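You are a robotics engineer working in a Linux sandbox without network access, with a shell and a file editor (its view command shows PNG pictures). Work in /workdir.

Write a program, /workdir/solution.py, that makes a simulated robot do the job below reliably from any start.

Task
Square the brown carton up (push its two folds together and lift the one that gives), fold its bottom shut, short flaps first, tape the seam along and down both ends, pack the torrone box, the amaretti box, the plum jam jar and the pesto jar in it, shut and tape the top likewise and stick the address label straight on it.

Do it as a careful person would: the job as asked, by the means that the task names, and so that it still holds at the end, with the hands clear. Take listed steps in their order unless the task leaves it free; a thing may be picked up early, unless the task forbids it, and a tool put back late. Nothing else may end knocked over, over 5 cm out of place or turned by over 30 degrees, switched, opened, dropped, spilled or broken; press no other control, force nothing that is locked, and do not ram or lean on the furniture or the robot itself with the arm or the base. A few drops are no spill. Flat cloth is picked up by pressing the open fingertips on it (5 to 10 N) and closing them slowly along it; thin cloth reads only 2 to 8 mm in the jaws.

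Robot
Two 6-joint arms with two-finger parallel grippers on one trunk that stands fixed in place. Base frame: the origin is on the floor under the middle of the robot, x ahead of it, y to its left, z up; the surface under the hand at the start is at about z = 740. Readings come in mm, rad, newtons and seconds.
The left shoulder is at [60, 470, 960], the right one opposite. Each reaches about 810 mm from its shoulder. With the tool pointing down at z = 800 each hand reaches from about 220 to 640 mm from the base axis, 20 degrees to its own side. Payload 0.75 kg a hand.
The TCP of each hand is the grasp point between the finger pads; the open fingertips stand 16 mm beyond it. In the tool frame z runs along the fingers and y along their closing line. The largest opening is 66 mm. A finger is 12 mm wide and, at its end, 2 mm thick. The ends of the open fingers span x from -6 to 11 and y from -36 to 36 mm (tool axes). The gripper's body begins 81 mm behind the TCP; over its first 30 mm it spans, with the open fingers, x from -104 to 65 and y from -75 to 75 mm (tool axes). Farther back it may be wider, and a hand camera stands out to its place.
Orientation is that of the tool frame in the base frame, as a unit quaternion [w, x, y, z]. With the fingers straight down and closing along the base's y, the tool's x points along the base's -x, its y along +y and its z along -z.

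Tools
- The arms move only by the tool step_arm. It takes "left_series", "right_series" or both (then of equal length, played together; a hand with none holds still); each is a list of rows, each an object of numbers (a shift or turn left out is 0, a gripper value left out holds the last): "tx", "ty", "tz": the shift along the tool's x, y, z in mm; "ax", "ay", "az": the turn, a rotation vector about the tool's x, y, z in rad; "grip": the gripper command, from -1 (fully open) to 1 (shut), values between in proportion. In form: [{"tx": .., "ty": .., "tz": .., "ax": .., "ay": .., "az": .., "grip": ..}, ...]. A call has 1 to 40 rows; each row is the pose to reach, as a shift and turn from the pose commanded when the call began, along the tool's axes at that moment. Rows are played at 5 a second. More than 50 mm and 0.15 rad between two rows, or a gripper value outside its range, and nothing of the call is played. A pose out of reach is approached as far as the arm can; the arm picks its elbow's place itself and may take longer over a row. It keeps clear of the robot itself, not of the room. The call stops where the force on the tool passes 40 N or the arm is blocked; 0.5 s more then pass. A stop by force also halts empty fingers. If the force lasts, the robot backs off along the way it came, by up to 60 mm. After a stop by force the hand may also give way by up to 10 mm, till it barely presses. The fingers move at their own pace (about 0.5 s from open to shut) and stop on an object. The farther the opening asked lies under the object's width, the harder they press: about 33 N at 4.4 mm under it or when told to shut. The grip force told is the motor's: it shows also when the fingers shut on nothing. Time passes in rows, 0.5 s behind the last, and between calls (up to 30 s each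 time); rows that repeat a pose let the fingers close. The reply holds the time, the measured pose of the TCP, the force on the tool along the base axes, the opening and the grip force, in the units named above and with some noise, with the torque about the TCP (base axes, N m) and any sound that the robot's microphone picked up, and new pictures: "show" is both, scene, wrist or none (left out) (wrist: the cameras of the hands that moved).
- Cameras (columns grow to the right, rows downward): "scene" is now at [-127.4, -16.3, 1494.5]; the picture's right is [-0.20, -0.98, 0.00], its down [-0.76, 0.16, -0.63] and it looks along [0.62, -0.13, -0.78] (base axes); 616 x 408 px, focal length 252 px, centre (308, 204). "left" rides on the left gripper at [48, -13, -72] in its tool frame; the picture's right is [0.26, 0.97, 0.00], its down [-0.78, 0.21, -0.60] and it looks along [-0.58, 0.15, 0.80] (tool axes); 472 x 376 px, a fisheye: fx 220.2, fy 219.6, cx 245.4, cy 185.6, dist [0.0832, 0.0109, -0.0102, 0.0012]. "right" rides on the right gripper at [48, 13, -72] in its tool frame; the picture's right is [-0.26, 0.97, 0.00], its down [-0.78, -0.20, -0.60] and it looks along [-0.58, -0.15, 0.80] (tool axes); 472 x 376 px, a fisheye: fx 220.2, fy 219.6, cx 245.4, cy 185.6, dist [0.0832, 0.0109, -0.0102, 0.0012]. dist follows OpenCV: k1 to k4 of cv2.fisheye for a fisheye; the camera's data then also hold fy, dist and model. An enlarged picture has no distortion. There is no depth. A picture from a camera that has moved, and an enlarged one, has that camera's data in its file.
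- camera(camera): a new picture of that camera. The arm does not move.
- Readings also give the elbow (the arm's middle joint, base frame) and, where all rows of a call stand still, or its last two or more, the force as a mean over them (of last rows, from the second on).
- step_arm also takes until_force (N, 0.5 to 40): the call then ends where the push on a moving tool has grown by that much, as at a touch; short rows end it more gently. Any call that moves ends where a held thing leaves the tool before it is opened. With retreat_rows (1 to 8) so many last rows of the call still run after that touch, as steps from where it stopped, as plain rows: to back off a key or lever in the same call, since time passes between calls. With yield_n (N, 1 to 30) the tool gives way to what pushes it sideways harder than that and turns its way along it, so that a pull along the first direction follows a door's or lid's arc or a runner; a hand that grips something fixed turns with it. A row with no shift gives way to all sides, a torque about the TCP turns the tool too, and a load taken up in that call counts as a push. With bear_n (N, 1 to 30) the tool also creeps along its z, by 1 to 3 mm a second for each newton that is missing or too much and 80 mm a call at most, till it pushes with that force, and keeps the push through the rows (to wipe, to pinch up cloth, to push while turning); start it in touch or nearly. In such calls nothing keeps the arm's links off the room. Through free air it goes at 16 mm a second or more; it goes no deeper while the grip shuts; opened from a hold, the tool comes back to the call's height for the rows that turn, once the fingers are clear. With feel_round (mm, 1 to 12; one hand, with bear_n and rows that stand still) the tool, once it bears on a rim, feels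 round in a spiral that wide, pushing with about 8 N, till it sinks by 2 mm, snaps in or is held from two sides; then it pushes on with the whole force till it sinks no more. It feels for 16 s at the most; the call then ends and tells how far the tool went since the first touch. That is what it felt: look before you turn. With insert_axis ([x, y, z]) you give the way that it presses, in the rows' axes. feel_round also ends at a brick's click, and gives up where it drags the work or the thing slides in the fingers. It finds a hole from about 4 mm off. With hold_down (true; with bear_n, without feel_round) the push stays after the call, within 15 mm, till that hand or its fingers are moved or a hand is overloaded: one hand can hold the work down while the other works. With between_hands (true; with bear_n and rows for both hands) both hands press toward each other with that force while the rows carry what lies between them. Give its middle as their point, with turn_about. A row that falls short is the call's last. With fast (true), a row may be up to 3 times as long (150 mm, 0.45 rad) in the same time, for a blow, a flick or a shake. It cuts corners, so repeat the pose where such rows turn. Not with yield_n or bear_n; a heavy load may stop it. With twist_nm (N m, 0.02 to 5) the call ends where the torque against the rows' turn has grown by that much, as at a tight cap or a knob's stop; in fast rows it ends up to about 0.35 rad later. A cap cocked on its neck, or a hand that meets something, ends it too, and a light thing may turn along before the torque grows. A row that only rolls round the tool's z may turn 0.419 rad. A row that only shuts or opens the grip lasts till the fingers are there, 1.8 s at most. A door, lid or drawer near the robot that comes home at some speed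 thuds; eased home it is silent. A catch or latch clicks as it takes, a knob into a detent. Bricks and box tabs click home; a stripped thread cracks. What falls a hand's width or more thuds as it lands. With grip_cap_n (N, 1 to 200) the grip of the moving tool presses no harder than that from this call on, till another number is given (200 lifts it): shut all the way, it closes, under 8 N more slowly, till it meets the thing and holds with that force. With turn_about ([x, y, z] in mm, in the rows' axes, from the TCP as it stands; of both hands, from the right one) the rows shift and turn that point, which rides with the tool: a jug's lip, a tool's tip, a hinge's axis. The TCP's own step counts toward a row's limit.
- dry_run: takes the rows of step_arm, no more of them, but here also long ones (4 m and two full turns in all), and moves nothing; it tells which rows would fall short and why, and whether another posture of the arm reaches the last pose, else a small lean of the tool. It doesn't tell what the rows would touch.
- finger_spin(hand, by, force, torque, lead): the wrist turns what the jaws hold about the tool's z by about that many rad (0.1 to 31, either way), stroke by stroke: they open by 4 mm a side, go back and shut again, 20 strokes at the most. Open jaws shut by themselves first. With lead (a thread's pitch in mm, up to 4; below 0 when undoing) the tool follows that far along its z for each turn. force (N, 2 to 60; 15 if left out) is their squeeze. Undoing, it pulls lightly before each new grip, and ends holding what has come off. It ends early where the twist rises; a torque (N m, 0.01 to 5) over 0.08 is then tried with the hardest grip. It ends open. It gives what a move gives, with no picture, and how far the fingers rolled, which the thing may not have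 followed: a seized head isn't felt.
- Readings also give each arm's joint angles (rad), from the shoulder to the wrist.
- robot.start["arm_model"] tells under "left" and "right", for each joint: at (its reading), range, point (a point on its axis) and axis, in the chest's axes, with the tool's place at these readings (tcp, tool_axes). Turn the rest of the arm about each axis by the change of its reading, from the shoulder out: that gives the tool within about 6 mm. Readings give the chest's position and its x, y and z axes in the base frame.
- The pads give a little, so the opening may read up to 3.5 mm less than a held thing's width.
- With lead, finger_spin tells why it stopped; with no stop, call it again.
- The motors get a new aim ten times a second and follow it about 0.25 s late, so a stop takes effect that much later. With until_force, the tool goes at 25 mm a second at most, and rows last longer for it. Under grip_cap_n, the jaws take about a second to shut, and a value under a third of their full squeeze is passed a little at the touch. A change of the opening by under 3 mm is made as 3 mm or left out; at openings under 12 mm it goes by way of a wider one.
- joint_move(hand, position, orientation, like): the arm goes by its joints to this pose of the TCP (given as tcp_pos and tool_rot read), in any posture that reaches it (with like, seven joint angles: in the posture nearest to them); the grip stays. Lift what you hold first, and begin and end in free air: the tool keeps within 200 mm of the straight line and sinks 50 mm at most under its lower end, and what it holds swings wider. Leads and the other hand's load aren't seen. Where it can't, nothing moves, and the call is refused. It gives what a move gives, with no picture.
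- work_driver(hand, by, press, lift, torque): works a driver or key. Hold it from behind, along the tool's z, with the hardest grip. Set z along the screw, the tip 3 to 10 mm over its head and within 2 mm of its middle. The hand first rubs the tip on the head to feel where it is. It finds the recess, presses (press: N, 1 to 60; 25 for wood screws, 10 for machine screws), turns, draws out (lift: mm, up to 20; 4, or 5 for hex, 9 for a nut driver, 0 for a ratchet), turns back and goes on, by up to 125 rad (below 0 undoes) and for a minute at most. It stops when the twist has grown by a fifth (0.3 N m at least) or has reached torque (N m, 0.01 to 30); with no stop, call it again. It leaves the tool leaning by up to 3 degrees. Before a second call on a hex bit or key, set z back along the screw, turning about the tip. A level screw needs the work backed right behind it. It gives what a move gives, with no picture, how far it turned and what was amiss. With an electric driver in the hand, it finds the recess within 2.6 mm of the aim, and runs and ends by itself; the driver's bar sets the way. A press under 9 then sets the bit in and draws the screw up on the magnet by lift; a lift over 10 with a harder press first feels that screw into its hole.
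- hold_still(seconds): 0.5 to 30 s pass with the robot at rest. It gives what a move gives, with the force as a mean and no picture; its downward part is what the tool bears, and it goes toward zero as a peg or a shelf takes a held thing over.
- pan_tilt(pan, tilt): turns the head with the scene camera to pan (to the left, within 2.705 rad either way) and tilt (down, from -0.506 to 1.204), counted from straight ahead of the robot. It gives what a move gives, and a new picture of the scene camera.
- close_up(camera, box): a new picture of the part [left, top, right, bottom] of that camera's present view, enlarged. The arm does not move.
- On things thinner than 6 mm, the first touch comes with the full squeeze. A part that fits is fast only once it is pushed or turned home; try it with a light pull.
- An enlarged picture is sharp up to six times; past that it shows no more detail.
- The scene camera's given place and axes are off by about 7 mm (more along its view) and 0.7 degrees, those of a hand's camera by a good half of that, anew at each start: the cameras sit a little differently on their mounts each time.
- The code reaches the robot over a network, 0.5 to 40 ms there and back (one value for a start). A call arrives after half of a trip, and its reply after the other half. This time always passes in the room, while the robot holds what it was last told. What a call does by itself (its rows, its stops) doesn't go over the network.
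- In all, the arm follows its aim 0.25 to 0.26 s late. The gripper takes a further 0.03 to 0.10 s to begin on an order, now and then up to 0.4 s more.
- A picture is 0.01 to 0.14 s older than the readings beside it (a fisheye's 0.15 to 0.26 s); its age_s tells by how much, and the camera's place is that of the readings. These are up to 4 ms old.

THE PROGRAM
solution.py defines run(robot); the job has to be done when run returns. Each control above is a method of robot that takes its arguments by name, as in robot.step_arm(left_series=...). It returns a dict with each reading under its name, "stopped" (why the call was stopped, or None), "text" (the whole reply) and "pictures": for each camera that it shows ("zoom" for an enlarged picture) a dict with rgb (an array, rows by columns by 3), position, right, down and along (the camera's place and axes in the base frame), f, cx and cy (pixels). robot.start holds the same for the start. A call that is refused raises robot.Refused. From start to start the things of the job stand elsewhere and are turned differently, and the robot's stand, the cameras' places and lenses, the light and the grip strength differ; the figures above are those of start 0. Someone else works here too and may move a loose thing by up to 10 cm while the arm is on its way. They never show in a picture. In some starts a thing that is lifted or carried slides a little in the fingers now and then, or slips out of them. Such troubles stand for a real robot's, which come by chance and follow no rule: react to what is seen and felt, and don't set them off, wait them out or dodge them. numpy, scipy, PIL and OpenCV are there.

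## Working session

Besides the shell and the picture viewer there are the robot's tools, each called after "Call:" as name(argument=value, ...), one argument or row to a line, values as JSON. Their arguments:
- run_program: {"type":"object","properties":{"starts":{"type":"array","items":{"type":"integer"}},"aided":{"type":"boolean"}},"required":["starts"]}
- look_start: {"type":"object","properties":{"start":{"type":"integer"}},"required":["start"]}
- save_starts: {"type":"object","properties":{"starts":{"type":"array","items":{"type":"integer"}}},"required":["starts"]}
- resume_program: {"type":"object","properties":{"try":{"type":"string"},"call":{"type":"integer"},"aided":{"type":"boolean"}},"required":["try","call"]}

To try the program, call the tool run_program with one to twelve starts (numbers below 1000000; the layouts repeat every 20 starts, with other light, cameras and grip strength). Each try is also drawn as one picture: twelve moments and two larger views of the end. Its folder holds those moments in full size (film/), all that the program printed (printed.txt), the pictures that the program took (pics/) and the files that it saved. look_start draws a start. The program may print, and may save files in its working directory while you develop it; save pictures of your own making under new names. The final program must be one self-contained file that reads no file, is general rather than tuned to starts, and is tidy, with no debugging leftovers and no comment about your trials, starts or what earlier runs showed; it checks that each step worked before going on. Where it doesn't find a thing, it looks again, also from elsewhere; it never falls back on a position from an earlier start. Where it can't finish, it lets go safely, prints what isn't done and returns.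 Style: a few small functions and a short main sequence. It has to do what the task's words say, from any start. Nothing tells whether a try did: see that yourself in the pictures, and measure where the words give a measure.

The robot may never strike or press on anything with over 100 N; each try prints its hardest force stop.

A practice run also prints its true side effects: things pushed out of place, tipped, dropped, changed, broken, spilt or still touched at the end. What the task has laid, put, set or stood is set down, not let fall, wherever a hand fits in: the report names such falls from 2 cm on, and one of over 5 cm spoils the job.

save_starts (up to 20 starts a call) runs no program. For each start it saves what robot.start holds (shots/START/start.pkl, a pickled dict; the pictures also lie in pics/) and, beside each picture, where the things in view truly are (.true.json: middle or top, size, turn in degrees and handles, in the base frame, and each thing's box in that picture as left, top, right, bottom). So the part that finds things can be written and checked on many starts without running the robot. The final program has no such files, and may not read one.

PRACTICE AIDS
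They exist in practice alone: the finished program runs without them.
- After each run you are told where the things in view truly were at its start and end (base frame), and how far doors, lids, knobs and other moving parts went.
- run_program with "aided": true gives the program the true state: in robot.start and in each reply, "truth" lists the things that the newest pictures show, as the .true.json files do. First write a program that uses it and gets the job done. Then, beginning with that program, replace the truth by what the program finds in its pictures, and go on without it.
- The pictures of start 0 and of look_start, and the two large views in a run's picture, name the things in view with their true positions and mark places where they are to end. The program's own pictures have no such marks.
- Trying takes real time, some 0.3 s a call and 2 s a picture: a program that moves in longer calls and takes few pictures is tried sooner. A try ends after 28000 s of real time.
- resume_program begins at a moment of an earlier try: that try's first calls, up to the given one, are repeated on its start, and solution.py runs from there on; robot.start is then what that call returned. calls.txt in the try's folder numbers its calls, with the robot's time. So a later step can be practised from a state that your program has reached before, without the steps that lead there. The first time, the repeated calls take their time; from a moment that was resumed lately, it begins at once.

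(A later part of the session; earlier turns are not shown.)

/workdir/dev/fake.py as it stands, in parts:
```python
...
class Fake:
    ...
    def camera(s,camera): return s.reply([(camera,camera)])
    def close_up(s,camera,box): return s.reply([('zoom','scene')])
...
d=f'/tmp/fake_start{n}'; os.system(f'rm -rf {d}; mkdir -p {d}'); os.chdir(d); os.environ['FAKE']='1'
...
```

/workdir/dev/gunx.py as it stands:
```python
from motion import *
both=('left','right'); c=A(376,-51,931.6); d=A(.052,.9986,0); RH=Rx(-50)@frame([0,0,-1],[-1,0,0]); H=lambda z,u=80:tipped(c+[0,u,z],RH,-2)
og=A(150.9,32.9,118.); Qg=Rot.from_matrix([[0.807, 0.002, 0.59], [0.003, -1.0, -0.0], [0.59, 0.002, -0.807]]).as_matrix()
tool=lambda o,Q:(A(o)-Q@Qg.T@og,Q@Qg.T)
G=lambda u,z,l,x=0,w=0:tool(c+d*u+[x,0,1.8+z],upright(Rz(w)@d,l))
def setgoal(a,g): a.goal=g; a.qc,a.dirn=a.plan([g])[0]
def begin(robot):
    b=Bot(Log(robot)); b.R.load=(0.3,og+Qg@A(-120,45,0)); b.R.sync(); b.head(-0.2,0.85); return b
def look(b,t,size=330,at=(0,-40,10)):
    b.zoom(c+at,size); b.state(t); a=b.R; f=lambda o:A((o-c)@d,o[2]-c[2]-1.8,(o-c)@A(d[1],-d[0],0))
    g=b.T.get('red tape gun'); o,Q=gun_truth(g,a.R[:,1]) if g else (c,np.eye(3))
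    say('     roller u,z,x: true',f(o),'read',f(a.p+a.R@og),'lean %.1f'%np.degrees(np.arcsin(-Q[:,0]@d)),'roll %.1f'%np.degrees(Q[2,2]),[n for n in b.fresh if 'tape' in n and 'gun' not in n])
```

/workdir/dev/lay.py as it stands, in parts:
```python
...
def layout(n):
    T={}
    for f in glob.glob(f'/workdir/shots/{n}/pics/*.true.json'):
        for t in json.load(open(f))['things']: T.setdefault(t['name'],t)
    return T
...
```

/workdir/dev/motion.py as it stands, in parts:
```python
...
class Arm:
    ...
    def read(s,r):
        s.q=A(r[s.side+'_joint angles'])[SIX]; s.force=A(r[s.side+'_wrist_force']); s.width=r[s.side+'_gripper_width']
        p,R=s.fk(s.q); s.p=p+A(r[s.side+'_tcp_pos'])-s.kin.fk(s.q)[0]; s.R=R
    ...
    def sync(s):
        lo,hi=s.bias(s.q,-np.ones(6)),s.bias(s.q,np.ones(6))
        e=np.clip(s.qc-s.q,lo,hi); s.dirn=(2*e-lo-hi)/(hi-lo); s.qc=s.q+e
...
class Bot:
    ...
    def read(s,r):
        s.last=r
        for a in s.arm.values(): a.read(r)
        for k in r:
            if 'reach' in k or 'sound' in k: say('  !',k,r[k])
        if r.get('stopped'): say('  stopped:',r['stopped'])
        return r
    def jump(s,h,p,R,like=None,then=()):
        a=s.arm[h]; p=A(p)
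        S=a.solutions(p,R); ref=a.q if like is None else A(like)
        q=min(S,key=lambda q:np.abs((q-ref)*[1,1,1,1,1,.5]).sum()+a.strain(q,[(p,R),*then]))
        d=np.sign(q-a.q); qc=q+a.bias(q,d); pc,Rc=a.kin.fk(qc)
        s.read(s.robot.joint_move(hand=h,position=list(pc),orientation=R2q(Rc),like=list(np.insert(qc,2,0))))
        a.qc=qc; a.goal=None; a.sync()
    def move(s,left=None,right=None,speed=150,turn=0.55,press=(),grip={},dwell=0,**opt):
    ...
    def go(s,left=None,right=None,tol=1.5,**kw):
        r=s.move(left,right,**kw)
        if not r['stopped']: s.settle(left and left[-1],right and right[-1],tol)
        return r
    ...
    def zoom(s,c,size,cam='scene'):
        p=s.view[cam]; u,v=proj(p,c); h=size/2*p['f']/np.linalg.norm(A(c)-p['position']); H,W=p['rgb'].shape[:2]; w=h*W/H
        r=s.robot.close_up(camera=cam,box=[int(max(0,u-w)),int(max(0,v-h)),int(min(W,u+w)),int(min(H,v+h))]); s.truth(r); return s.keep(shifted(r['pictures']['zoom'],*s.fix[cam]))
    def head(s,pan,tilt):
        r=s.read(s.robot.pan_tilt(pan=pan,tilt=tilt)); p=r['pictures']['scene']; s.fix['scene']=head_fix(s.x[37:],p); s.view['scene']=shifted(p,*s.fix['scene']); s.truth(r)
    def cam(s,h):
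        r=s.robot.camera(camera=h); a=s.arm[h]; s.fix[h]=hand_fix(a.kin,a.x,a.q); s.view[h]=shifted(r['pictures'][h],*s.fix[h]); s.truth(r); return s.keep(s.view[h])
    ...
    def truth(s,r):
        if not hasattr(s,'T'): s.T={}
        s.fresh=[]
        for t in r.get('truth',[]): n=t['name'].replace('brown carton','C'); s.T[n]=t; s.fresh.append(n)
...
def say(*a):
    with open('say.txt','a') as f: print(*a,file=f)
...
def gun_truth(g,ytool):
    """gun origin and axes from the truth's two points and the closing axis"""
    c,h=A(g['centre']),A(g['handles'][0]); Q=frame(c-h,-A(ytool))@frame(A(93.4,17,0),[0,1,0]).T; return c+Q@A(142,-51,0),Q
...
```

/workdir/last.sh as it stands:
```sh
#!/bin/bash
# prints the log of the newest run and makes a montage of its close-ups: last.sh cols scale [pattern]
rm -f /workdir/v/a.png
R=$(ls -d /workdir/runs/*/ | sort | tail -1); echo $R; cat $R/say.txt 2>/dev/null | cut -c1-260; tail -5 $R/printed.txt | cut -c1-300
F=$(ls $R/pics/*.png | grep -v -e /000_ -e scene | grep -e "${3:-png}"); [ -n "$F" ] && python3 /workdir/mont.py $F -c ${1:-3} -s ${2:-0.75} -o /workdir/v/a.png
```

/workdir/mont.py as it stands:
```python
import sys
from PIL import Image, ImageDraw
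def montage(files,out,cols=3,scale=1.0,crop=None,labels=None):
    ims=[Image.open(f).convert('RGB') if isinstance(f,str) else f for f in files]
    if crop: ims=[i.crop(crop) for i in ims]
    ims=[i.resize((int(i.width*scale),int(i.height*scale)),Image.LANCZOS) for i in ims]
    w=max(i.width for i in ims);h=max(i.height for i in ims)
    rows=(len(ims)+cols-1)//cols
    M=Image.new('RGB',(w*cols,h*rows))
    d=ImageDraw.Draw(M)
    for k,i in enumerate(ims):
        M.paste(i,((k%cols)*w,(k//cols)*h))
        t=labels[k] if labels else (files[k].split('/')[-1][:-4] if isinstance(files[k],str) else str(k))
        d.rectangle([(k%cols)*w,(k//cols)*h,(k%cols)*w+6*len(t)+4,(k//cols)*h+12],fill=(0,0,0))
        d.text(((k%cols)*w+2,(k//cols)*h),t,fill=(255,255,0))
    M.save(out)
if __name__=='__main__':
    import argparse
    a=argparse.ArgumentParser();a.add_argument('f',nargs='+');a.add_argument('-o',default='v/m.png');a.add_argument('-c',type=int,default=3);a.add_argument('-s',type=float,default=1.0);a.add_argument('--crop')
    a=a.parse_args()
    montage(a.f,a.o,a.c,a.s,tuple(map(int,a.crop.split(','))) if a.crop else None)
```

View /workdir/v/a.png

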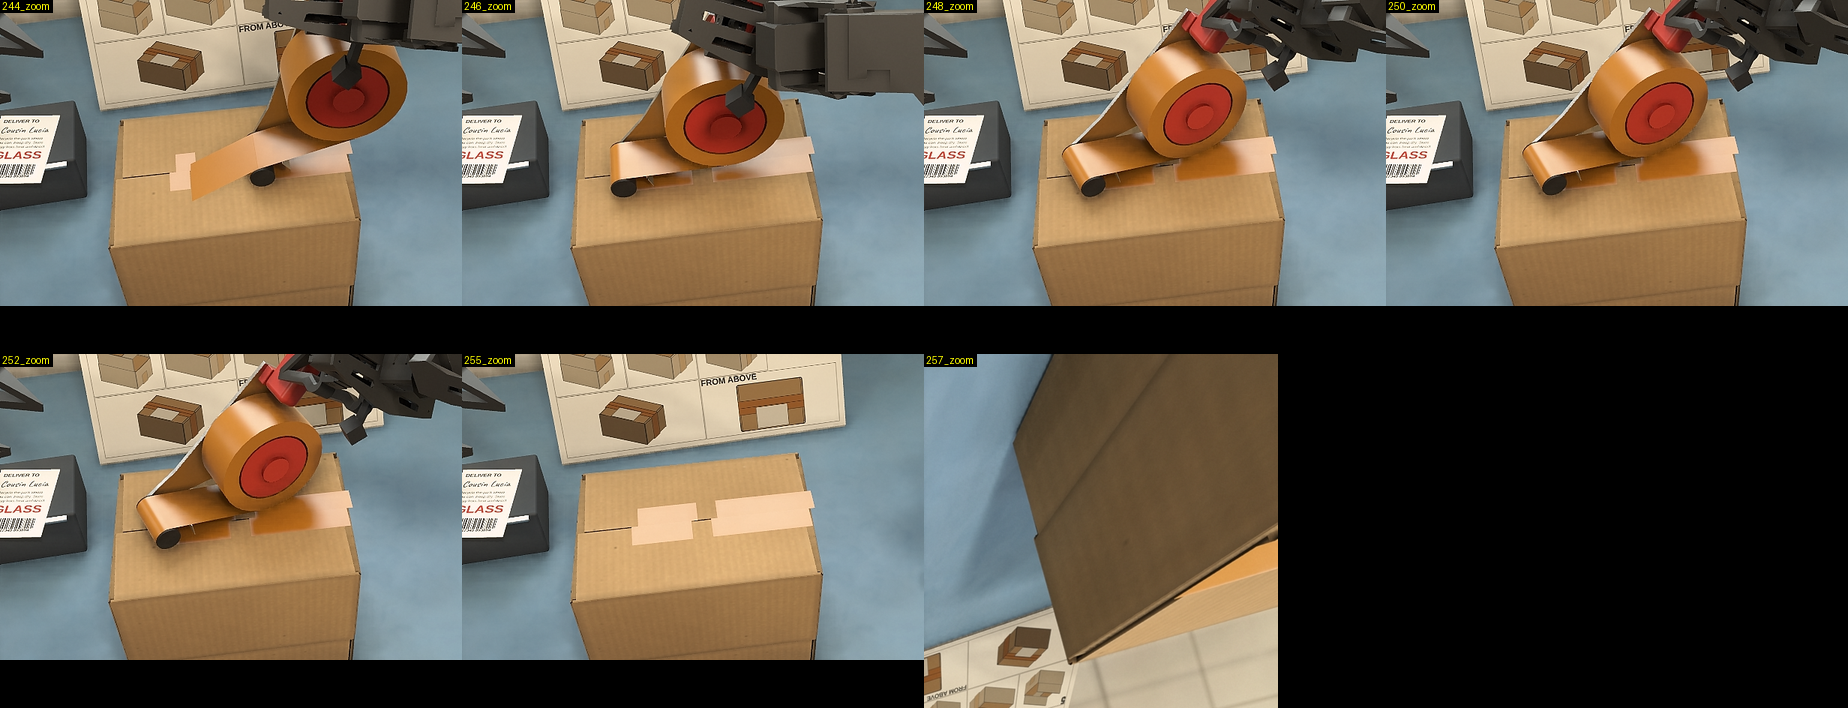

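```bash
cd /workdir; tail -5 runs/050*/calls.txt; cat > solution.py <<'E'
import sys; sys.path.insert(0,'/workdir/dev')
from gunx import *
def run(robot):
    b=begin(robot); b.move([H(70)]); b.move([H(-15)],speed=50,press=both)
    m=lambda w,**k:b.move(right=w,press=both,**{'speed':30,**k})
    def lk(t): b.R.read(b.last); b.truth(robot.close_up(camera='scene',box=[0,0,615,407])); look2(b,t)
    def view(): m([G(-270,-110,-10,-20)],speed=120); b.cam('right'); b.zoom(c+[0,-118,-30],160,'right')
    for l,dp,z in ((-10,25,-50),(-38,14,-30),(-38,30,-50)):
        m([G(-170,z,l)],speed=120); m([G(-130+dp,z,l)],dwell=3); lk((l,dp)); say(b.R.width); m([G(-130+dp,z+15,l)],dwell=3); lk('moved'); m([G(-170,z+15,l)],speed=60); view()
E
cat >> dev/gunx.py <<'E'
def look2(b,t):
    a=b.R; f=lambda o:A((o-c)@d,o[2]-c[2]-1.8,(o-c)@A(d[1],-d[0],0))
    g=b.T.get('red tape gun'); o,Q=gun_truth(g,a.R[:,1]) if g else (c,np.eye(3))
    say(t,'C',b.T['C']['centre'],'roller true',f(o),'read',f(a.p+a.R@og),'lean %.1f'%np.degrees(np.arcsin(-Q[:,0]@d)),'read %.1f'%np.degrees(np.arcsin(-(a.R@Qg)[:,0]@d)),'F',a.force,a.width)
E
python3 dev/fake.py 050_start14 205
```

```text
203 313.3 s close_up
204 317.9 s step_arm
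205 317.9 s close_up
206 317.9 s camera
207 317.9 s close_upTraceback (most recent call last):
  File "/workdir/dev/fake.py", line 40, in <module>
    F=Fake(start,n,list(T.values())); runpy.run_path('/workdir/solution.py')['run'](F); print('fake ok',F.n,'calls %.0f s'%F.t)
  File "/workdir/dev/fake.py", line 8, in __init__
    s.arm={h:Arm(h,start,m,np.zeros(17)) for h in m if h in('left','right')}; s.n=0; s.pics=pickle.load(open(f'/workdir/shots/{int(n)%20}/start.pkl','rb'))['pictures']
             ~~~^^^^^^^^^^^^^^^^^^^^^^^^
  File "/workdir/dev/motion.py", line 11, in __init__
    s.read(start); s.dirn=np.zeros(6); s.qc=s.q+s.bias(s.q,s.dirn); s.grip=-1.0 if s.width>60 else (1.0 if abs(start[side+'_finger_force'])>1.5 else grip_of(s.width))
    ~~~~~~^^^^^^^
  File "/workdir/dev/motion.py", line 13, in read
    s.q=A(r[s.side+'_joint angles'])[SIX]; s.force=A(r[s.side+'_wrist_force']); s.width=r[s.side+'_gripper_width']
          ~^^^^^^^^^^^^^^^^^^^^^^^^
KeyError: 'left_joint angles'
```

```bash
cd /workdir; sed -i "s/b.R.read(b.last); b.truth(robot.close_up(camera='scene',box=\[0,0,615,407\]))/b.truth(robot.camera(camera='scene'))/" solution.py; python3 dev/fake.py 050_start14 204
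```

```text
fake ok 30 calls 33 s
```

Call:
resume_program(
  try="050_start14",
  call=204,
  aided=true,
)

```text
start 14: the program ran to its end; ended at 354 s after 30 calls; force stops 0; side effects: gift carton back bottom is still touched; gift carton front bottom is still touched; gift gun is still touched; picture: runs/051_start14/film.png
truly, at the start (base frame, mm): brown carton middle [395.0, -20.0, 742.0], turned -90.0 degrees; torrone box middle [360.0, 195.0, 755.0], turned -89.0 degrees; brown carton inside top [345.0, -20.0, 823.0], turned -90.0 degrees; amaretti box middle [443.0, 190.0, 758.0], turned -89.0 degrees; plum jam jar middle [271.0, 140.0, 770.0], turned -75.0 degrees; pesto jar middle [370.0, 320.0, 770.0], turned 120.0 degrees; address label middle [555.0, 190.0, 815.0], turned -90.0 degrees; brown carton left bottom flap middle [303.0, 15.0, 748.0], turned to 0.0 degrees (shut 90.0, open 0.0); brown carton front bottom flap middle [299.0, -20.0, 742.0], turned to 0.0 degrees (shut 90.0, open 0.0); brown carton back bottom flap middle [299.0, -180.0, 751.0], turned to 0.0 degrees (shut 90.0, open 0.0); brown carton left wall middle [395.0, 15.0, 748.0], turned to 2.0 degrees (shut 90.0, open 0.0); brown carton back wall middle [395.0, -180.0, 751.0], turned to 178.0 degrees (shut 90.0, open 0.0); brown carton left top flap middle [487.0, 15.0, 748.0], turned to 0.0 degrees (shut 90.0, open 0.0); brown carton front top flap middle [491.0, -20.0, 742.0], turned to 0.0 degrees (shut 90.0, open 0.0); label feeder middle [581.0, 190.0, 777.0], turned -90.0 degrees; brown carton back top flap middle [491.0, -180.0, 751.0], turned to 0.0 degrees (shut 90.0, open 0.0)
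truly, at the end (base frame, mm): brown carton middle [295.0, -43.0, 876.0], turned -93.0 degrees; torrone box middle [280.0, 309.0, 755.0], turned -89.0 degrees; brown carton inside top [377.0, -47.0, 926.0], turned -93.0 degrees; amaretti box middle [477.0, 341.0, 758.0], turned -88.0 degrees; plum jam jar middle [258.0, 401.0, 770.0], turned -77.0 degrees; pesto jar middle [371.0, 419.0, 770.0], turned 120.0 degrees; address label middle [563.0, 197.0, 815.0], turned -101.0 degrees; brown carton left bottom flap middle [378.0, 26.0, 926.0], turned to 93.5 degrees (shut 90.0, open 0.0); brown carton left wall middle [382.0, 67.0, 876.0], turned to 87.6 degrees (shut 90.0, open 0.0); red tape gun middle [336.0, -410.0, 943.0], turned 75.0 degrees; brown carton front bottom flap middle [336.0, -45.0, 932.0], turned to 90.4 degrees (shut 90.0, open 0.0); brown carton back bottom flap middle [417.0, -55.0, 932.0], turned to 90.3 degrees (shut 90.0, open 0.0); brown carton back wall middle [458.0, -57.0, 876.0], turned to 92.4 degrees (shut 90.0, open 0.0); brown carton right bottom flap middle [374.0, -126.0, 925.0], turned to 94.7 degrees (shut 90.0, open 0.0); brown carton left top flap middle [382.0, 67.0, 784.0], turned to 0.0 degrees (shut 90.0, open 0.0); brown carton front top flap middle [296.0, -43.0, 780.0], turned to 1.2 degrees (shut 90.0, open 0.0)
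truly, parts that move: brown carton left bottom flap turns from 90 (shut) to 0 (open) degrees: 0 at the start, 0 to 93.5 on the way, 93.5 at the end; brown carton front bottom flap turns from 90 (shut) to 0 (open) degrees: 0 at the start, 0 to 90.4 on the way, 90.4 at the end; brown carton back bottom flap turns from 90 (shut) to 0 (open) degrees: 0 at the start, 0 to 90.4 on the way, 90.3 at the end; brown carton left wall turns from 90 (shut) to 0 (open) degrees: 2 at the start, 2 to 87.6 on the way, 87.6 at the end; brown carton back wall turns from 90 (shut) to 0 (open) degrees: 178 at the start, 92.4 to 178 on the way, 92.4 at the end; brown carton left top flap turns from 90 (shut) to 0 (open) degrees: 0 at the start, 0 to 0 on the way, 0 at the end; brown carton front top flap turns from 90 (shut) to 0 (open) degrees: 0 at the start, 0 to 1.3 on the way, 1.2 at the end; brown carton back top flap turns from 90 (shut) to 0 (open) degrees: 0 at the start, 0 to 0 on the way, 0 at the end
```

```bash
cd /workdir; ./last.sh 4 0.9 zoom
```

```text
/workdir/runs/051_start14/
(-10, 25) C [294.0, -43.0, 876.0] roller true [-131.4  -68.1   12.5] read [-123.3  -60.5    6.9] lean -4.3 read -7.6 F [ -2.2 -10.1  -6.1] 22.1
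22.1
moved C [295.0, -43.0, 876.0] roller true [-128.8  -53.4   11.1] read [-123.   -45.8    6.6] lean -5.0 read -7.8 F [ 1.4 -3.8 -8.6] 22.1
(-38, 14) C [295.0, -43.0, 876.0] roller true [-129.4  -50.5   10.5] read [-129.8  -42.1    6.2] lean -34.0 read -36.0 F [-3.9 -8.2 -4.7] 21.8
21.8
moved C [295.0, -43.0, 876.0] roller true [-128.5  -36.6    8.1] read [-128.7  -27.7    4.6] lean -34.0 read -36.0 F [ 1.5 -3.8 -9. ] 21.9
  ! right hand out of reach, approached as far as the arm can row 5 (row 5: the arm can't take that pose from this posture; short by 8.0 mm and 0.087 rad)
(-38, 30) C [295.0, -43.0, 876.0] roller true [-129.5  -85.5   12.2] read [-129.4  -77.3    9.3] lean -29.6 read -31.5 F [-2.3 -5.7 -2.2] 21.8
21.8
moved C [295.0, -43.0, 876.0] roller true [-128.9  -73.8   11.3] read [-129.4  -65.3    7.2] lean -29.4 read -31.3 F [ 1.  -2.8 -8.7] 21.8
```

View /workdir/v/a.png

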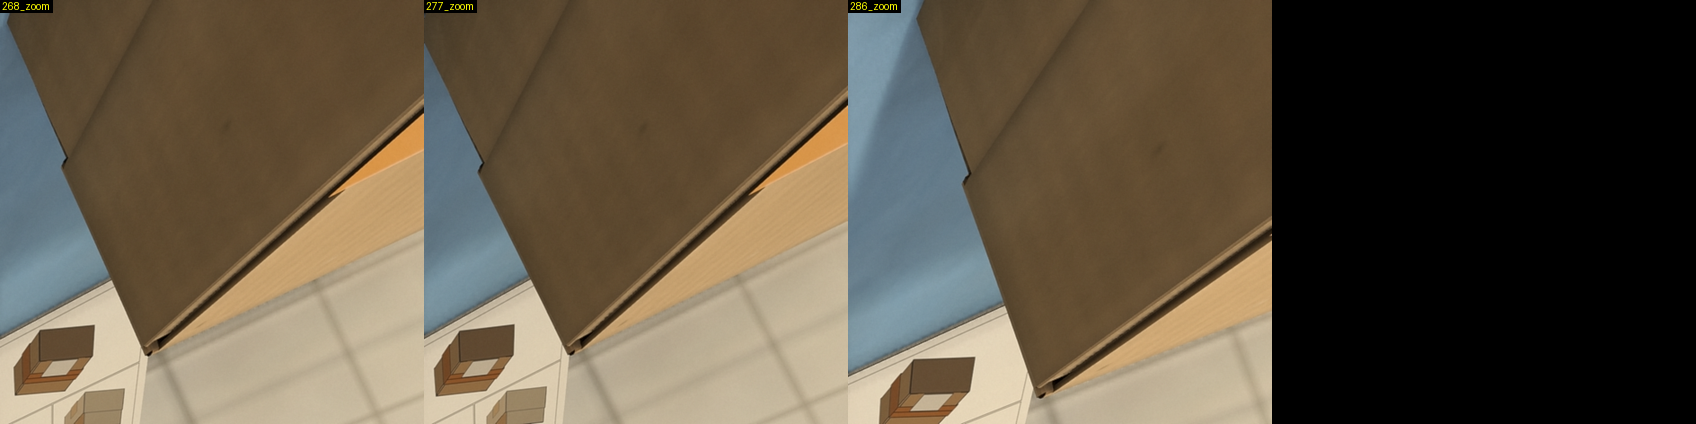

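```bash
cd /workdir; tail -4 runs/051*/calls.txt; python3 - <<'E'
s=open('dev/gunx.py').read()
s=s.replace("b=Bot(Log(robot)); b.R.load=(0.3,og+Qg@A(-120,45,0)); b.R.sync(); b.head(-0.2,0.85); return b","""b=Bot(Log(robot)); b.head(-0.2,0.85); a=b.R
    if 'FAKE' not in os.environ: o,Q=gun_truth(b.T['red tape gun'],a.R[:,1]); og[:]=a.R.T@(o-a.p); Qg[:]=a.R.T@Q; say('in hand',og,np.degrees(np.arcsin(Qg[2,0])))
    a.load=(0.3,og+Qg@A(-120,45,0)); a.sync(); return b""")
open('dev/gunx.py','w').write(s)
E
cat > solution.py <<'E'
import sys; sys.path.insert(0,'/workdir/dev')
from gunx import *
def run(robot):
    b=begin(robot); setgoal(b.L,H(-15))
    m=lambda w,**k:b.move(right=w,press=both,**{'speed':30,**k})
    def lk(t): b.truth(robot.camera(camera='scene')); look2(b,t)
    def view(): b.go(right=[G(-200,-30,-70),G(-250,-60,-60,-60)],speed=120); b.cam('right'); b.zoom(c+[0,-118,-30],200,'right')
    b.go(right=[G(-200,40,-35)])
    b.jump('right',*G(-200,40,-50),like=[1,-.1,2.3,1.3,-.5,-.1]); say(b.R.q)
    b.go(right=[G(-150,-45,-72)]); m([G(-112,-45,-72)],dwell=3); lk('flat'); m([G(-112,-20,-72)],dwell=3); lk('moved'); view()
    b.go(right=[G(-170,40,-50),G(-80,35,-32)]); m([G(-80,2,-32)],dwell=3); lk('top'); m([G(-116,2,-32),G(-120,-3,-45),G(-114,-15,-62)],speed=20); lk('corner'); m([G(-112,-50,-72)],speed=20); lk('down'); view()
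E
python3 dev/fake.py 051_start14 232; cat /tmp/fake_start14/say.txt | head -2
```

```text
231 352.1 s step_arm
232 353.7 s step_arm
233 353.7 s camera
234 353.8 s close_up
fake ok 26 calls 35 s
[-0.2 -0.7  2.6  1.3  0.7 -0.5]
flat C [295.0, -43.0, 876.0] roller true [-300.7 -128.8  -25.6] read [-111.3  -41.6    2.1] lean -3.7 read -71.8 F [0. 0. 0.] 21.8
```

Call:
resume_program(
  try="051_start14",
  call=232,
  aided=true,
)

```text
start 14: the program crashed; ended at 370 s after 15 calls; force stops 0; side effects: gift carton back bottom is still touched; gift carton front bottom is still touched; gift gun is still touched; picture: runs/052_start14/film.png
truly, at the start (base frame, mm): brown carton middle [395.0, -20.0, 742.0], turned -90.0 degrees; torrone box middle [360.0, 195.0, 755.0], turned -89.0 degrees; brown carton inside top [345.0, -20.0, 823.0], turned -90.0 degrees; amaretti box middle [443.0, 190.0, 758.0], turned -89.0 degrees; plum jam jar middle [271.0, 140.0, 770.0], turned -75.0 degrees; pesto jar middle [370.0, 320.0, 770.0], turned 120.0 degrees; address label middle [555.0, 190.0, 815.0], turned -90.0 degrees; brown carton left bottom flap middle [303.0, 15.0, 748.0], turned to 0.0 degrees (shut 90.0, open 0.0); brown carton front bottom flap middle [299.0, -20.0, 742.0], turned to 0.0 degrees (shut 90.0, open 0.0); brown carton back bottom flap middle [299.0, -180.0, 751.0], turned to 0.0 degrees (shut 90.0, open 0.0); brown carton left wall middle [395.0, 15.0, 748.0], turned to 2.0 degrees (shut 90.0, open 0.0); brown carton back wall middle [395.0, -180.0, 751.0], turned to 178.0 degrees (shut 90.0, open 0.0); brown carton left top flap middle [487.0, 15.0, 748.0], turned to 0.0 degrees (shut 90.0, open 0.0); brown carton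 front top flap middle [491.0, -20.0, 742.0], turned to 0.0 degrees (shut 90.0, open 0.0); label feeder middle [581.0, 190.0, 777.0], turned -90.0 degrees; brown carton back top flap middle [491.0, -180.0, 751.0], turned to 0.0 degrees (shut 90.0, open 0.0)
truly, at the end (base frame, mm): brown carton middle [300.0, -37.0, 876.0], turned -90.0 degrees; torrone box middle [280.0, 309.0, 755.0], turned -89.0 degrees; brown carton inside top [382.0, -37.0, 926.0], turned -90.0 degrees; amaretti box middle [477.0, 341.0, 758.0], turned -88.0 degrees; plum jam jar middle [258.0, 401.0, 770.0], turned -77.0 degrees; pesto jar middle [371.0, 419.0, 770.0], turned 120.0 degrees; address label middle [563.0, 197.0, 815.0], turned -101.0 degrees; brown carton left bottom flap middle [380.0, 36.0, 926.0], turned to 93.5 degrees (shut 90.0, open 0.0); brown carton left wall middle [382.0, 77.0, 876.0], turned to 87.6 degrees (shut 90.0, open 0.0); brown carton front bottom flap middle [341.0, -37.0, 932.0], turned to 90.4 degrees (shut 90.0, open 0.0); red tape gun middle [295.0, -448.0, 900.0], turned 87.0 degrees; brown carton back bottom flap middle [423.0, -43.0, 932.0], turned to 90.3 degrees (shut 90.0, open 0.0); brown carton back wall middle [464.0, -43.0, 876.0], turned to 92.4 degrees (shut 90.0, open 0.0); brown carton right bottom flap middle [384.0, -117.0, 925.0], turned to 94.6 degrees (shut 90.0, open 0.0); brown carton left top flap middle [382.0, 77.0, 784.0], turned to -0.0 degrees (shut 90.0, open 0.0); brown carton front top flap middle [301.0, -37.0, 780.0], turned to 1.2 degrees (shut 90.0, open 0.0)
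truly, parts that move: brown carton left bottom flap turns from 90 (shut) to 0 (open) degrees: 0 at the start, 0 to 93.5 on the way, 93.5 at the end; brown carton front bottom flap turns from 90 (shut) to 0 (open) degrees: 0 at the start, 0 to 90.4 on the way, 90.4 at the end; brown carton back bottom flap turns from 90 (shut) to 0 (open) degrees: 0 at the start, 0 to 90.4 on the way, 90.3 at the end; brown carton left wall turns from 90 (shut) to 0 (open) degrees: 2 at the start, 2 to 87.6 on the way, 87.6 at the end; brown carton back wall turns from 90 (shut) to 0 (open) degrees: 178 at the start, 92.4 to 178 on the way, 92.4 at the end; brown carton left top flap turns from 90 (shut) to 0 (open) degrees: 0 at the start, 0 to 0 on the way, -0 at the end; brown carton front top flap turns from 90 (shut) to 0 (open) degrees: 0 at the start, 0 to 1.2 on the way, 1.2 at the end; brown carton back top flap turns from 90 (shut) to 0 (open) degrees: 0 at the start, 0 to 0 on the way, 0 at the end
Traceback (most recent call last):
  File "solution.py", line 10, in run
    b.go(right=[G(-150,-45,-72)]); m([G(-112,-45,-72)],dwell=3); lk('flat'); m([G(-112,-20,-72)],dwell=3); lk('moved'); view()
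                                                                                                                        ~~~~^^
  File "solution.py", line 7, in view
    def view(): b.go(right=[G(-200,-30,-70),G(-250,-60,-60,-60)],speed=120); b.cam('right'); b.zoom(c+[0,-118,-30],200,'right')
                                                                                             ~~~~~~^^^^^^^^^^^^^^^^^^^^^^^^^^^^
  File "/workdir/dev/motion.py", line 119, in zoom
    r=s.robot.close_up(camera=cam,box=[int(max(0,u-w)),int(max(0,v-h)),int(min(W,u+w)),int(min(H,v+h))]); s.truth(r); return s.keep(shifted(r['pictures']['zoom'],*s.fix[cam]))
  File "/workdir/dev/base.py", line 58, in call
    r=getattr(s.r,name)(**kw); s.put(name,kw,r); return r
Refused: -32 is not a number from 0 to 376
```

```bash
cd /workdir; ./last.sh 4 0.9
```

```text
/workdir/runs/052_start14/
in hand [154.2  31.4 124.8] 37.02066108367347
[-0.3 -0.7  2.5  1.2  0.8 -0.5]
flat C [300.0, -37.0, 876.0] roller true [-119.4  -47.3    7.8] read [-120.3  -46.     9.4] lean -71.3 read -71.5 F [-1.4 -6.3 -1.4] 21.8
moved C [300.0, -36.0, 878.0] roller true [-117.5  -25.4    4.6] read [-117.6  -23.5    4.6] lean -71.3 read -71.6 F [ -0.7  -3.2 -11.9] 21.8
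           ~~~~~~~~~~~~^^
Refused: -32 is not a number from 0 to 376
```

View /workdir/v/a.png

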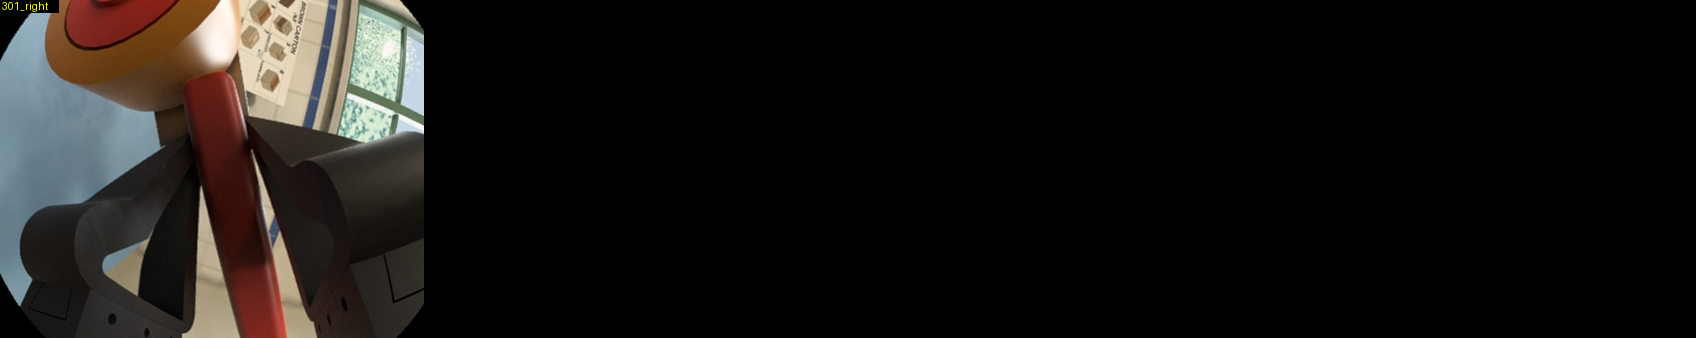

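```bash
cd /workdir; tail -4 runs/052*/calls.txt; python3 - <<'E'
s=open('dev/motion.py').read()
s=s.replace("H,W=p['rgb'].shape[:2]; w=h*W/H\n","H,W=p['rgb'].shape[:2]; w=h*W/H; u=np.clip(u,20,W-20); v=np.clip(v,20,H-20)\n")
open('dev/motion.py','w').write(s)
E
cat > solution.py <<'E'
import sys; sys.path.insert(0,'/workdir/dev')
from gunx import *
def run(robot):
    b=begin(robot); setgoal(b.L,H(-15)); b.move([H(-20)],press=both); c[:2]=382.5,-40; d[:]=0,1,0
    m=lambda w,**k:b.move(right=w,press=both,**{'speed':30,**k})
    def lk(t): b.truth(robot.camera(camera='scene')); look2(b,t)
    def view(): b.go(right=[G(-200,-30,-50),G(-270,-110,-10,-40)],speed=120); b.cam('right'); b.zoom(c+[0,-118,-30],200,'right')
    view()
    b.go(right=[G(-170,40,-30),G(-80,35,-32)]); m([G(-80,2,-32)],dwell=3); lk('top'); m([G(-116,2,-32),G(-121,-3,-40),G(-116,-15,-45)],speed=20); lk('corner'); m([G(-115,-50,-50)],speed=20); lk('down'); b.zoom(c+[0,-118,0],250); view()
E
python3 dev/fake.py 052_start14 245; cat /tmp/fake_start14/say.txt | head -2
```

```text
243 367.9 s step_arm
244 367.9 s camera
245 370.0 s step_arm
246 370.1 s camera
fake ok 23 calls 24 s
top C [300.0, -37.0, 876.0] roller true [-259.8  -61.2  -82.4] read [-81.5  -5.8  -1.6] lean -59.5 read -31.6 F [0. 0. 0.] 21.8
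corner C [300.0, -37.0, 876.0] roller true [-259.8  -61.2  -81.8] read [-116.9  -18.2   -1. ] lean -59.5 read -45.0 F [0. 0. 0.] 21.8
```

Call:
resume_program(
  try="052_start14",
  call=245,
  aided=true,
)

```text
start 14: the program ran to its end; ended at 396 s after 22 calls; force stops 0; side effects: gift carton back bottom is still touched; gift carton front bottom is still touched; gift gun is still touched; picture: runs/053_start14/film.png
truly, at the start (base frame, mm): brown carton middle [395.0, -20.0, 742.0], turned -90.0 degrees; torrone box middle [360.0, 195.0, 755.0], turned -89.0 degrees; brown carton inside top [345.0, -20.0, 823.0], turned -90.0 degrees; amaretti box middle [443.0, 190.0, 758.0], turned -89.0 degrees; plum jam jar middle [271.0, 140.0, 770.0], turned -75.0 degrees; pesto jar middle [370.0, 320.0, 770.0], turned 120.0 degrees; address label middle [555.0, 190.0, 815.0], turned -90.0 degrees; brown carton left bottom flap middle [303.0, 15.0, 748.0], turned to 0.0 degrees (shut 90.0, open 0.0); brown carton front bottom flap middle [299.0, -20.0, 742.0], turned to 0.0 degrees (shut 90.0, open 0.0); brown carton back bottom flap middle [299.0, -180.0, 751.0], turned to 0.0 degrees (shut 90.0, open 0.0); brown carton left wall middle [395.0, 15.0, 748.0], turned to 2.0 degrees (shut 90.0, open 0.0); brown carton back wall middle [395.0, -180.0, 751.0], turned to 178.0 degrees (shut 90.0, open 0.0); brown carton left top flap middle [487.0, 15.0, 748.0], turned to 0.0 degrees (shut 90.0, open 0.0); brown carton front top flap middle [491.0, -20.0, 742.0], turned to 0.0 degrees (shut 90.0, open 0.0); label feeder middle [581.0, 190.0, 777.0], turned -90.0 degrees; brown carton back top flap middle [491.0, -180.0, 751.0], turned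 to 0.0 degrees (shut 90.0, open 0.0)
truly, at the end (base frame, mm): brown carton middle [299.0, -37.0, 876.0], turned -90.0 degrees; torrone box middle [280.0, 309.0, 755.0], turned -89.0 degrees; brown carton inside top [380.0, -37.0, 926.0], turned -90.0 degrees; amaretti box middle [477.0, 341.0, 758.0], turned -88.0 degrees; plum jam jar middle [258.0, 401.0, 770.0], turned -77.0 degrees; pesto jar middle [371.0, 419.0, 770.0], turned 120.0 degrees; address label middle [563.0, 197.0, 815.0], turned -101.0 degrees; brown carton left bottom flap middle [378.0, 36.0, 926.0], turned to 93.5 degrees (shut 90.0, open 0.0); brown carton front bottom flap middle [339.0, -37.0, 932.0], turned to 90.4 degrees (shut 90.0, open 0.0); brown carton left wall middle [380.0, 77.0, 876.0], turned to 87.6 degrees (shut 90.0, open 0.0); red tape gun middle [339.0, -385.0, 951.0], turned 94.0 degrees; brown carton back bottom flap middle [421.0, -43.0, 932.0], turned to 90.4 degrees (shut 90.0, open 0.0); brown carton back wall middle [462.0, -43.0, 876.0], turned to 92.4 degrees (shut 90.0, open 0.0); brown carton right bottom flap middle [382.0, -116.0, 925.0], turned to 94.6 degrees (shut 90.0, open 0.0); brown carton front top flap middle [300.0, -37.0, 780.0], turned to 2.2 degrees (shut 90.0, open 0.0); brown carton back top flap middle [462.0, -43.0, 780.0], turned to 0.1 degrees (shut 90.0, open 0.0)
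truly, parts that move: brown carton left bottom flap turns from 90 (shut) to 0 (open) degrees: 0 at the start, 0 to 93.5 on the way, 93.5 at the end; brown carton front bottom flap turns from 90 (shut) to 0 (open) degrees: 0 at the start, 0 to 90.4 on the way, 90.4 at the end; brown carton back bottom flap turns from 90 (shut) to 0 (open) degrees: 0 at the start, 0 to 90.4 on the way, 90.4 at the end; brown carton left wall turns from 90 (shut) to 0 (open) degrees: 2 at the start, 2 to 87.6 on the way, 87.6 at the end; brown carton back wall turns from 90 (shut) to 0 (open) degrees: 178 at the start, 92.4 to 178 on the way, 92.4 at the end; brown carton left top flap turns from 90 (shut) to 0 (open) degrees: 0 at the start, 0 to 0 on the way, 0 at the end; brown carton front top flap turns from 90 (shut) to 0 (open) degrees: 0 at the start, 0 to 2.2 on the way, 2.2 at the end; brown carton back top flap turns from 90 (shut) to 0 (open) degrees: 0 at the start, 0 to 0.1 on the way, 0.1 at the end
```

```bash
cd /workdir; ./last.sh 4 0.9 zoom
```

```text
/workdir/runs/053_start14/
in hand [156.   31.5 124.1] 36.58637807832129
top C [300.0, -37.0, 876.0] roller true [-73.6  12.4   2.1] read [-75.2  10.    1.5] lean -34.5 read -33.4 F [-0.5 -0.9  2.9] 21.8
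corner C [300.0, -37.0, 876.0] roller true [-99.8  11.4  -0.7] read [-110.3   -6.6    1.2] lean -53.2 read -46.6 F [0.8 1.6 2.8] 23.0
down C [302.0, -37.0, 876.0] roller true [-96.5  17.7  -0.8] read [-109.7  -21.7   15. ] lean -66.4 read -53.8 F [-1.  -2.5  8.1] 25.0
```

View /workdir/v/a.png

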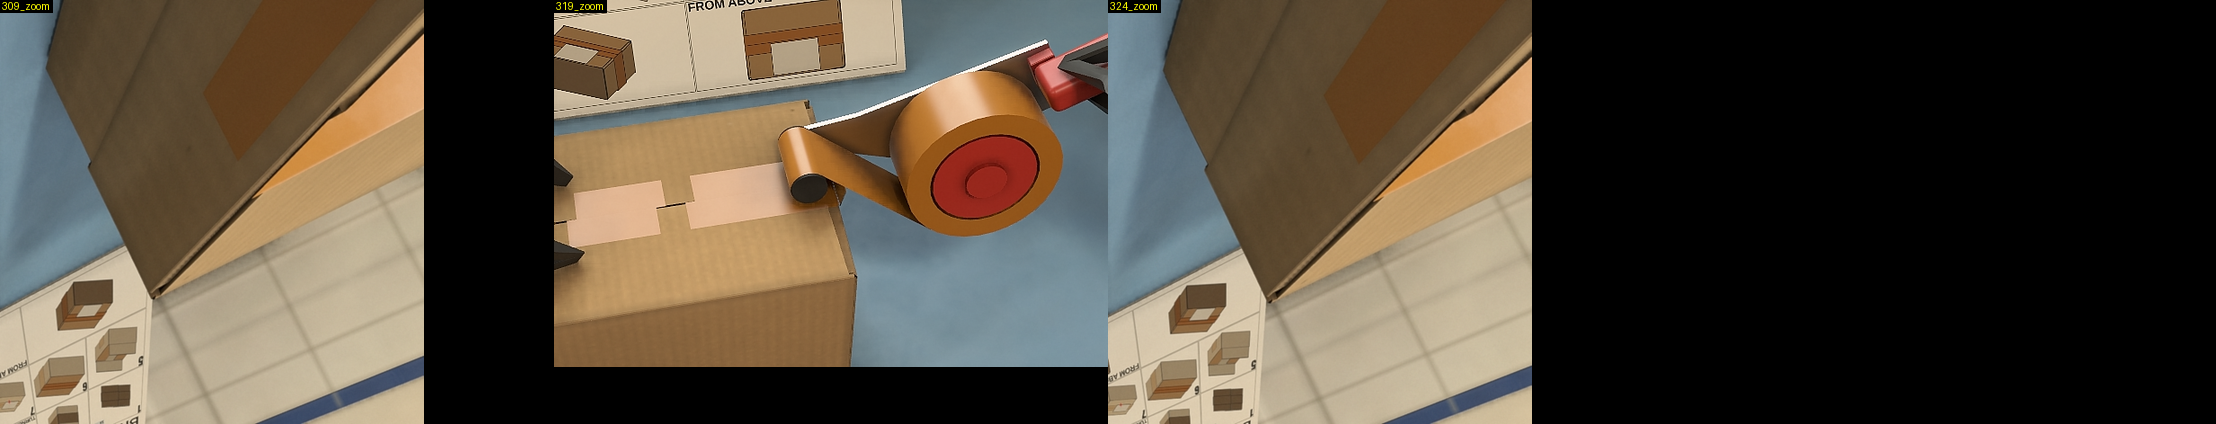

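```bash
cd /workdir
cat dev/lay.py; python3 - <<'E'
import sys; sys.path.insert(0,'dev')
from lay import *
for n in range(20):
    T=layout(n); f=lambda k:(tuple(int(v) for v in T[k]['centre'][:2]),int(T[k]['yaw'])) if k in T else None
    print(n,f('brown carton'),'gun',f('red tape gun'),'feeder',f('label feeder'))
E
```

```text
import sys; sys.path[:0]=['/workdir/dev','/workdir']
from base import *
def layout(n):
    T={}
    for f in glob.glob(f'/workdir/shots/{n}/pics/*.true.json'):
        for t in json.load(open(f))['things']: T.setdefault(t['name'],t)
    return T
if __name__=='__main__':
    S=.24; W,H=290,160; im=np.full((H*4,W*5,3),255,np.uint8)
    for n in range(20):
        T=layout(n); o=A((n%5)*W,(n//5)*H); P=lambda X:(o+np.c_[(450-X[:,1])*S,(800-X[:,0])*S]).astype(np.int32)
        def rect(c,yaw,a,b,col): cv2.polylines(im,[P(A(c)[:2]+A([[-a,-b],[a,-b],[a,b],[-a,b]])/2@Rz(yaw)[:2,:2].T)],True,col,1,cv2.LINE_AA)
        rect((490,-150),0,570,1190,(200,200,200)); cv2.polylines(im,[P(A([[205,0],[775,0]]))],0,(220,220,220)); cv2.polylines(im,[P(A([[400,440],[400,-740]]))],0,(220,220,220))
        cv2.putText(im,str(n),tuple((o+[4,20]).astype(int)),0,.45,(0,0,0))
        for k,t in T.items():
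            if k=='brown carton': rect(A(t['centre'])+Rz(t['yaw'])@A(80,0,0),t['yaw'],390,274,(30,90,160))
            elif 'size' in t and 'centre' in t: rect(t['centre'],t['yaw'],*t['size'][:2],{'red':(0,0,255),'lab':(0,0,0),'add':(150,150,150),'tor':(255,0,0),'ama':(0,140,255),'plu':(160,0,160),'pes':(0,160,0)}.get(k[:3],(0,200,200)))
    cv2.imwrite('v/a.png',im)
0 ((357, -122), -78) gun None feeder ((604, 205), -70)
1 ((468, -93), -92) gun None feeder ((645, 195), -74)
2 ((387, -164), -61) gun None feeder ((524, 111), -82)
3 ((383, -190), -107) gun None feeder ((584, 42), -97)
4 ((345, -70), -90) gun None feeder ((531, 140), -90)
5 ((360, -98), -73) gun None feeder ((632, 112), -98)
6 ((372, -134), -99) gun None feeder ((532, 173), -90)
7 ((445, -120), -90) gun None feeder ((631, 90), -90)
8 ((345, -170), -90) gun None feeder ((531, 40), -90)
9 ((459, -55), -91) gun None feeder ((624, 157), -63)
10 ((345, -155), -71) gun None feeder ((606, 123), -76)
11 ((328, -267), -74) gun None feeder ((526, 80), -103)
12 ((422, -136), -68) gun None feeder ((652, 70), -89)
13 ((339, -158), -62) gun ((414, -512), 29) feeder None
14 ((395, -20), -90) gun None feeder ((581, 190), -90)
15 ((424, -119), -94) gun None feeder ((617, 55), -103)
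16 ((302, -201), -97) gun None feeder ((581, 46), -79)
17 ((345, -170), -90) gun None feeder ((531, 40), -90)
18 ((390, -112), -67) gun None feeder ((641, 175), -96)
19 ((386, -151), -124) gun None feeder ((515, 88), -77)
```

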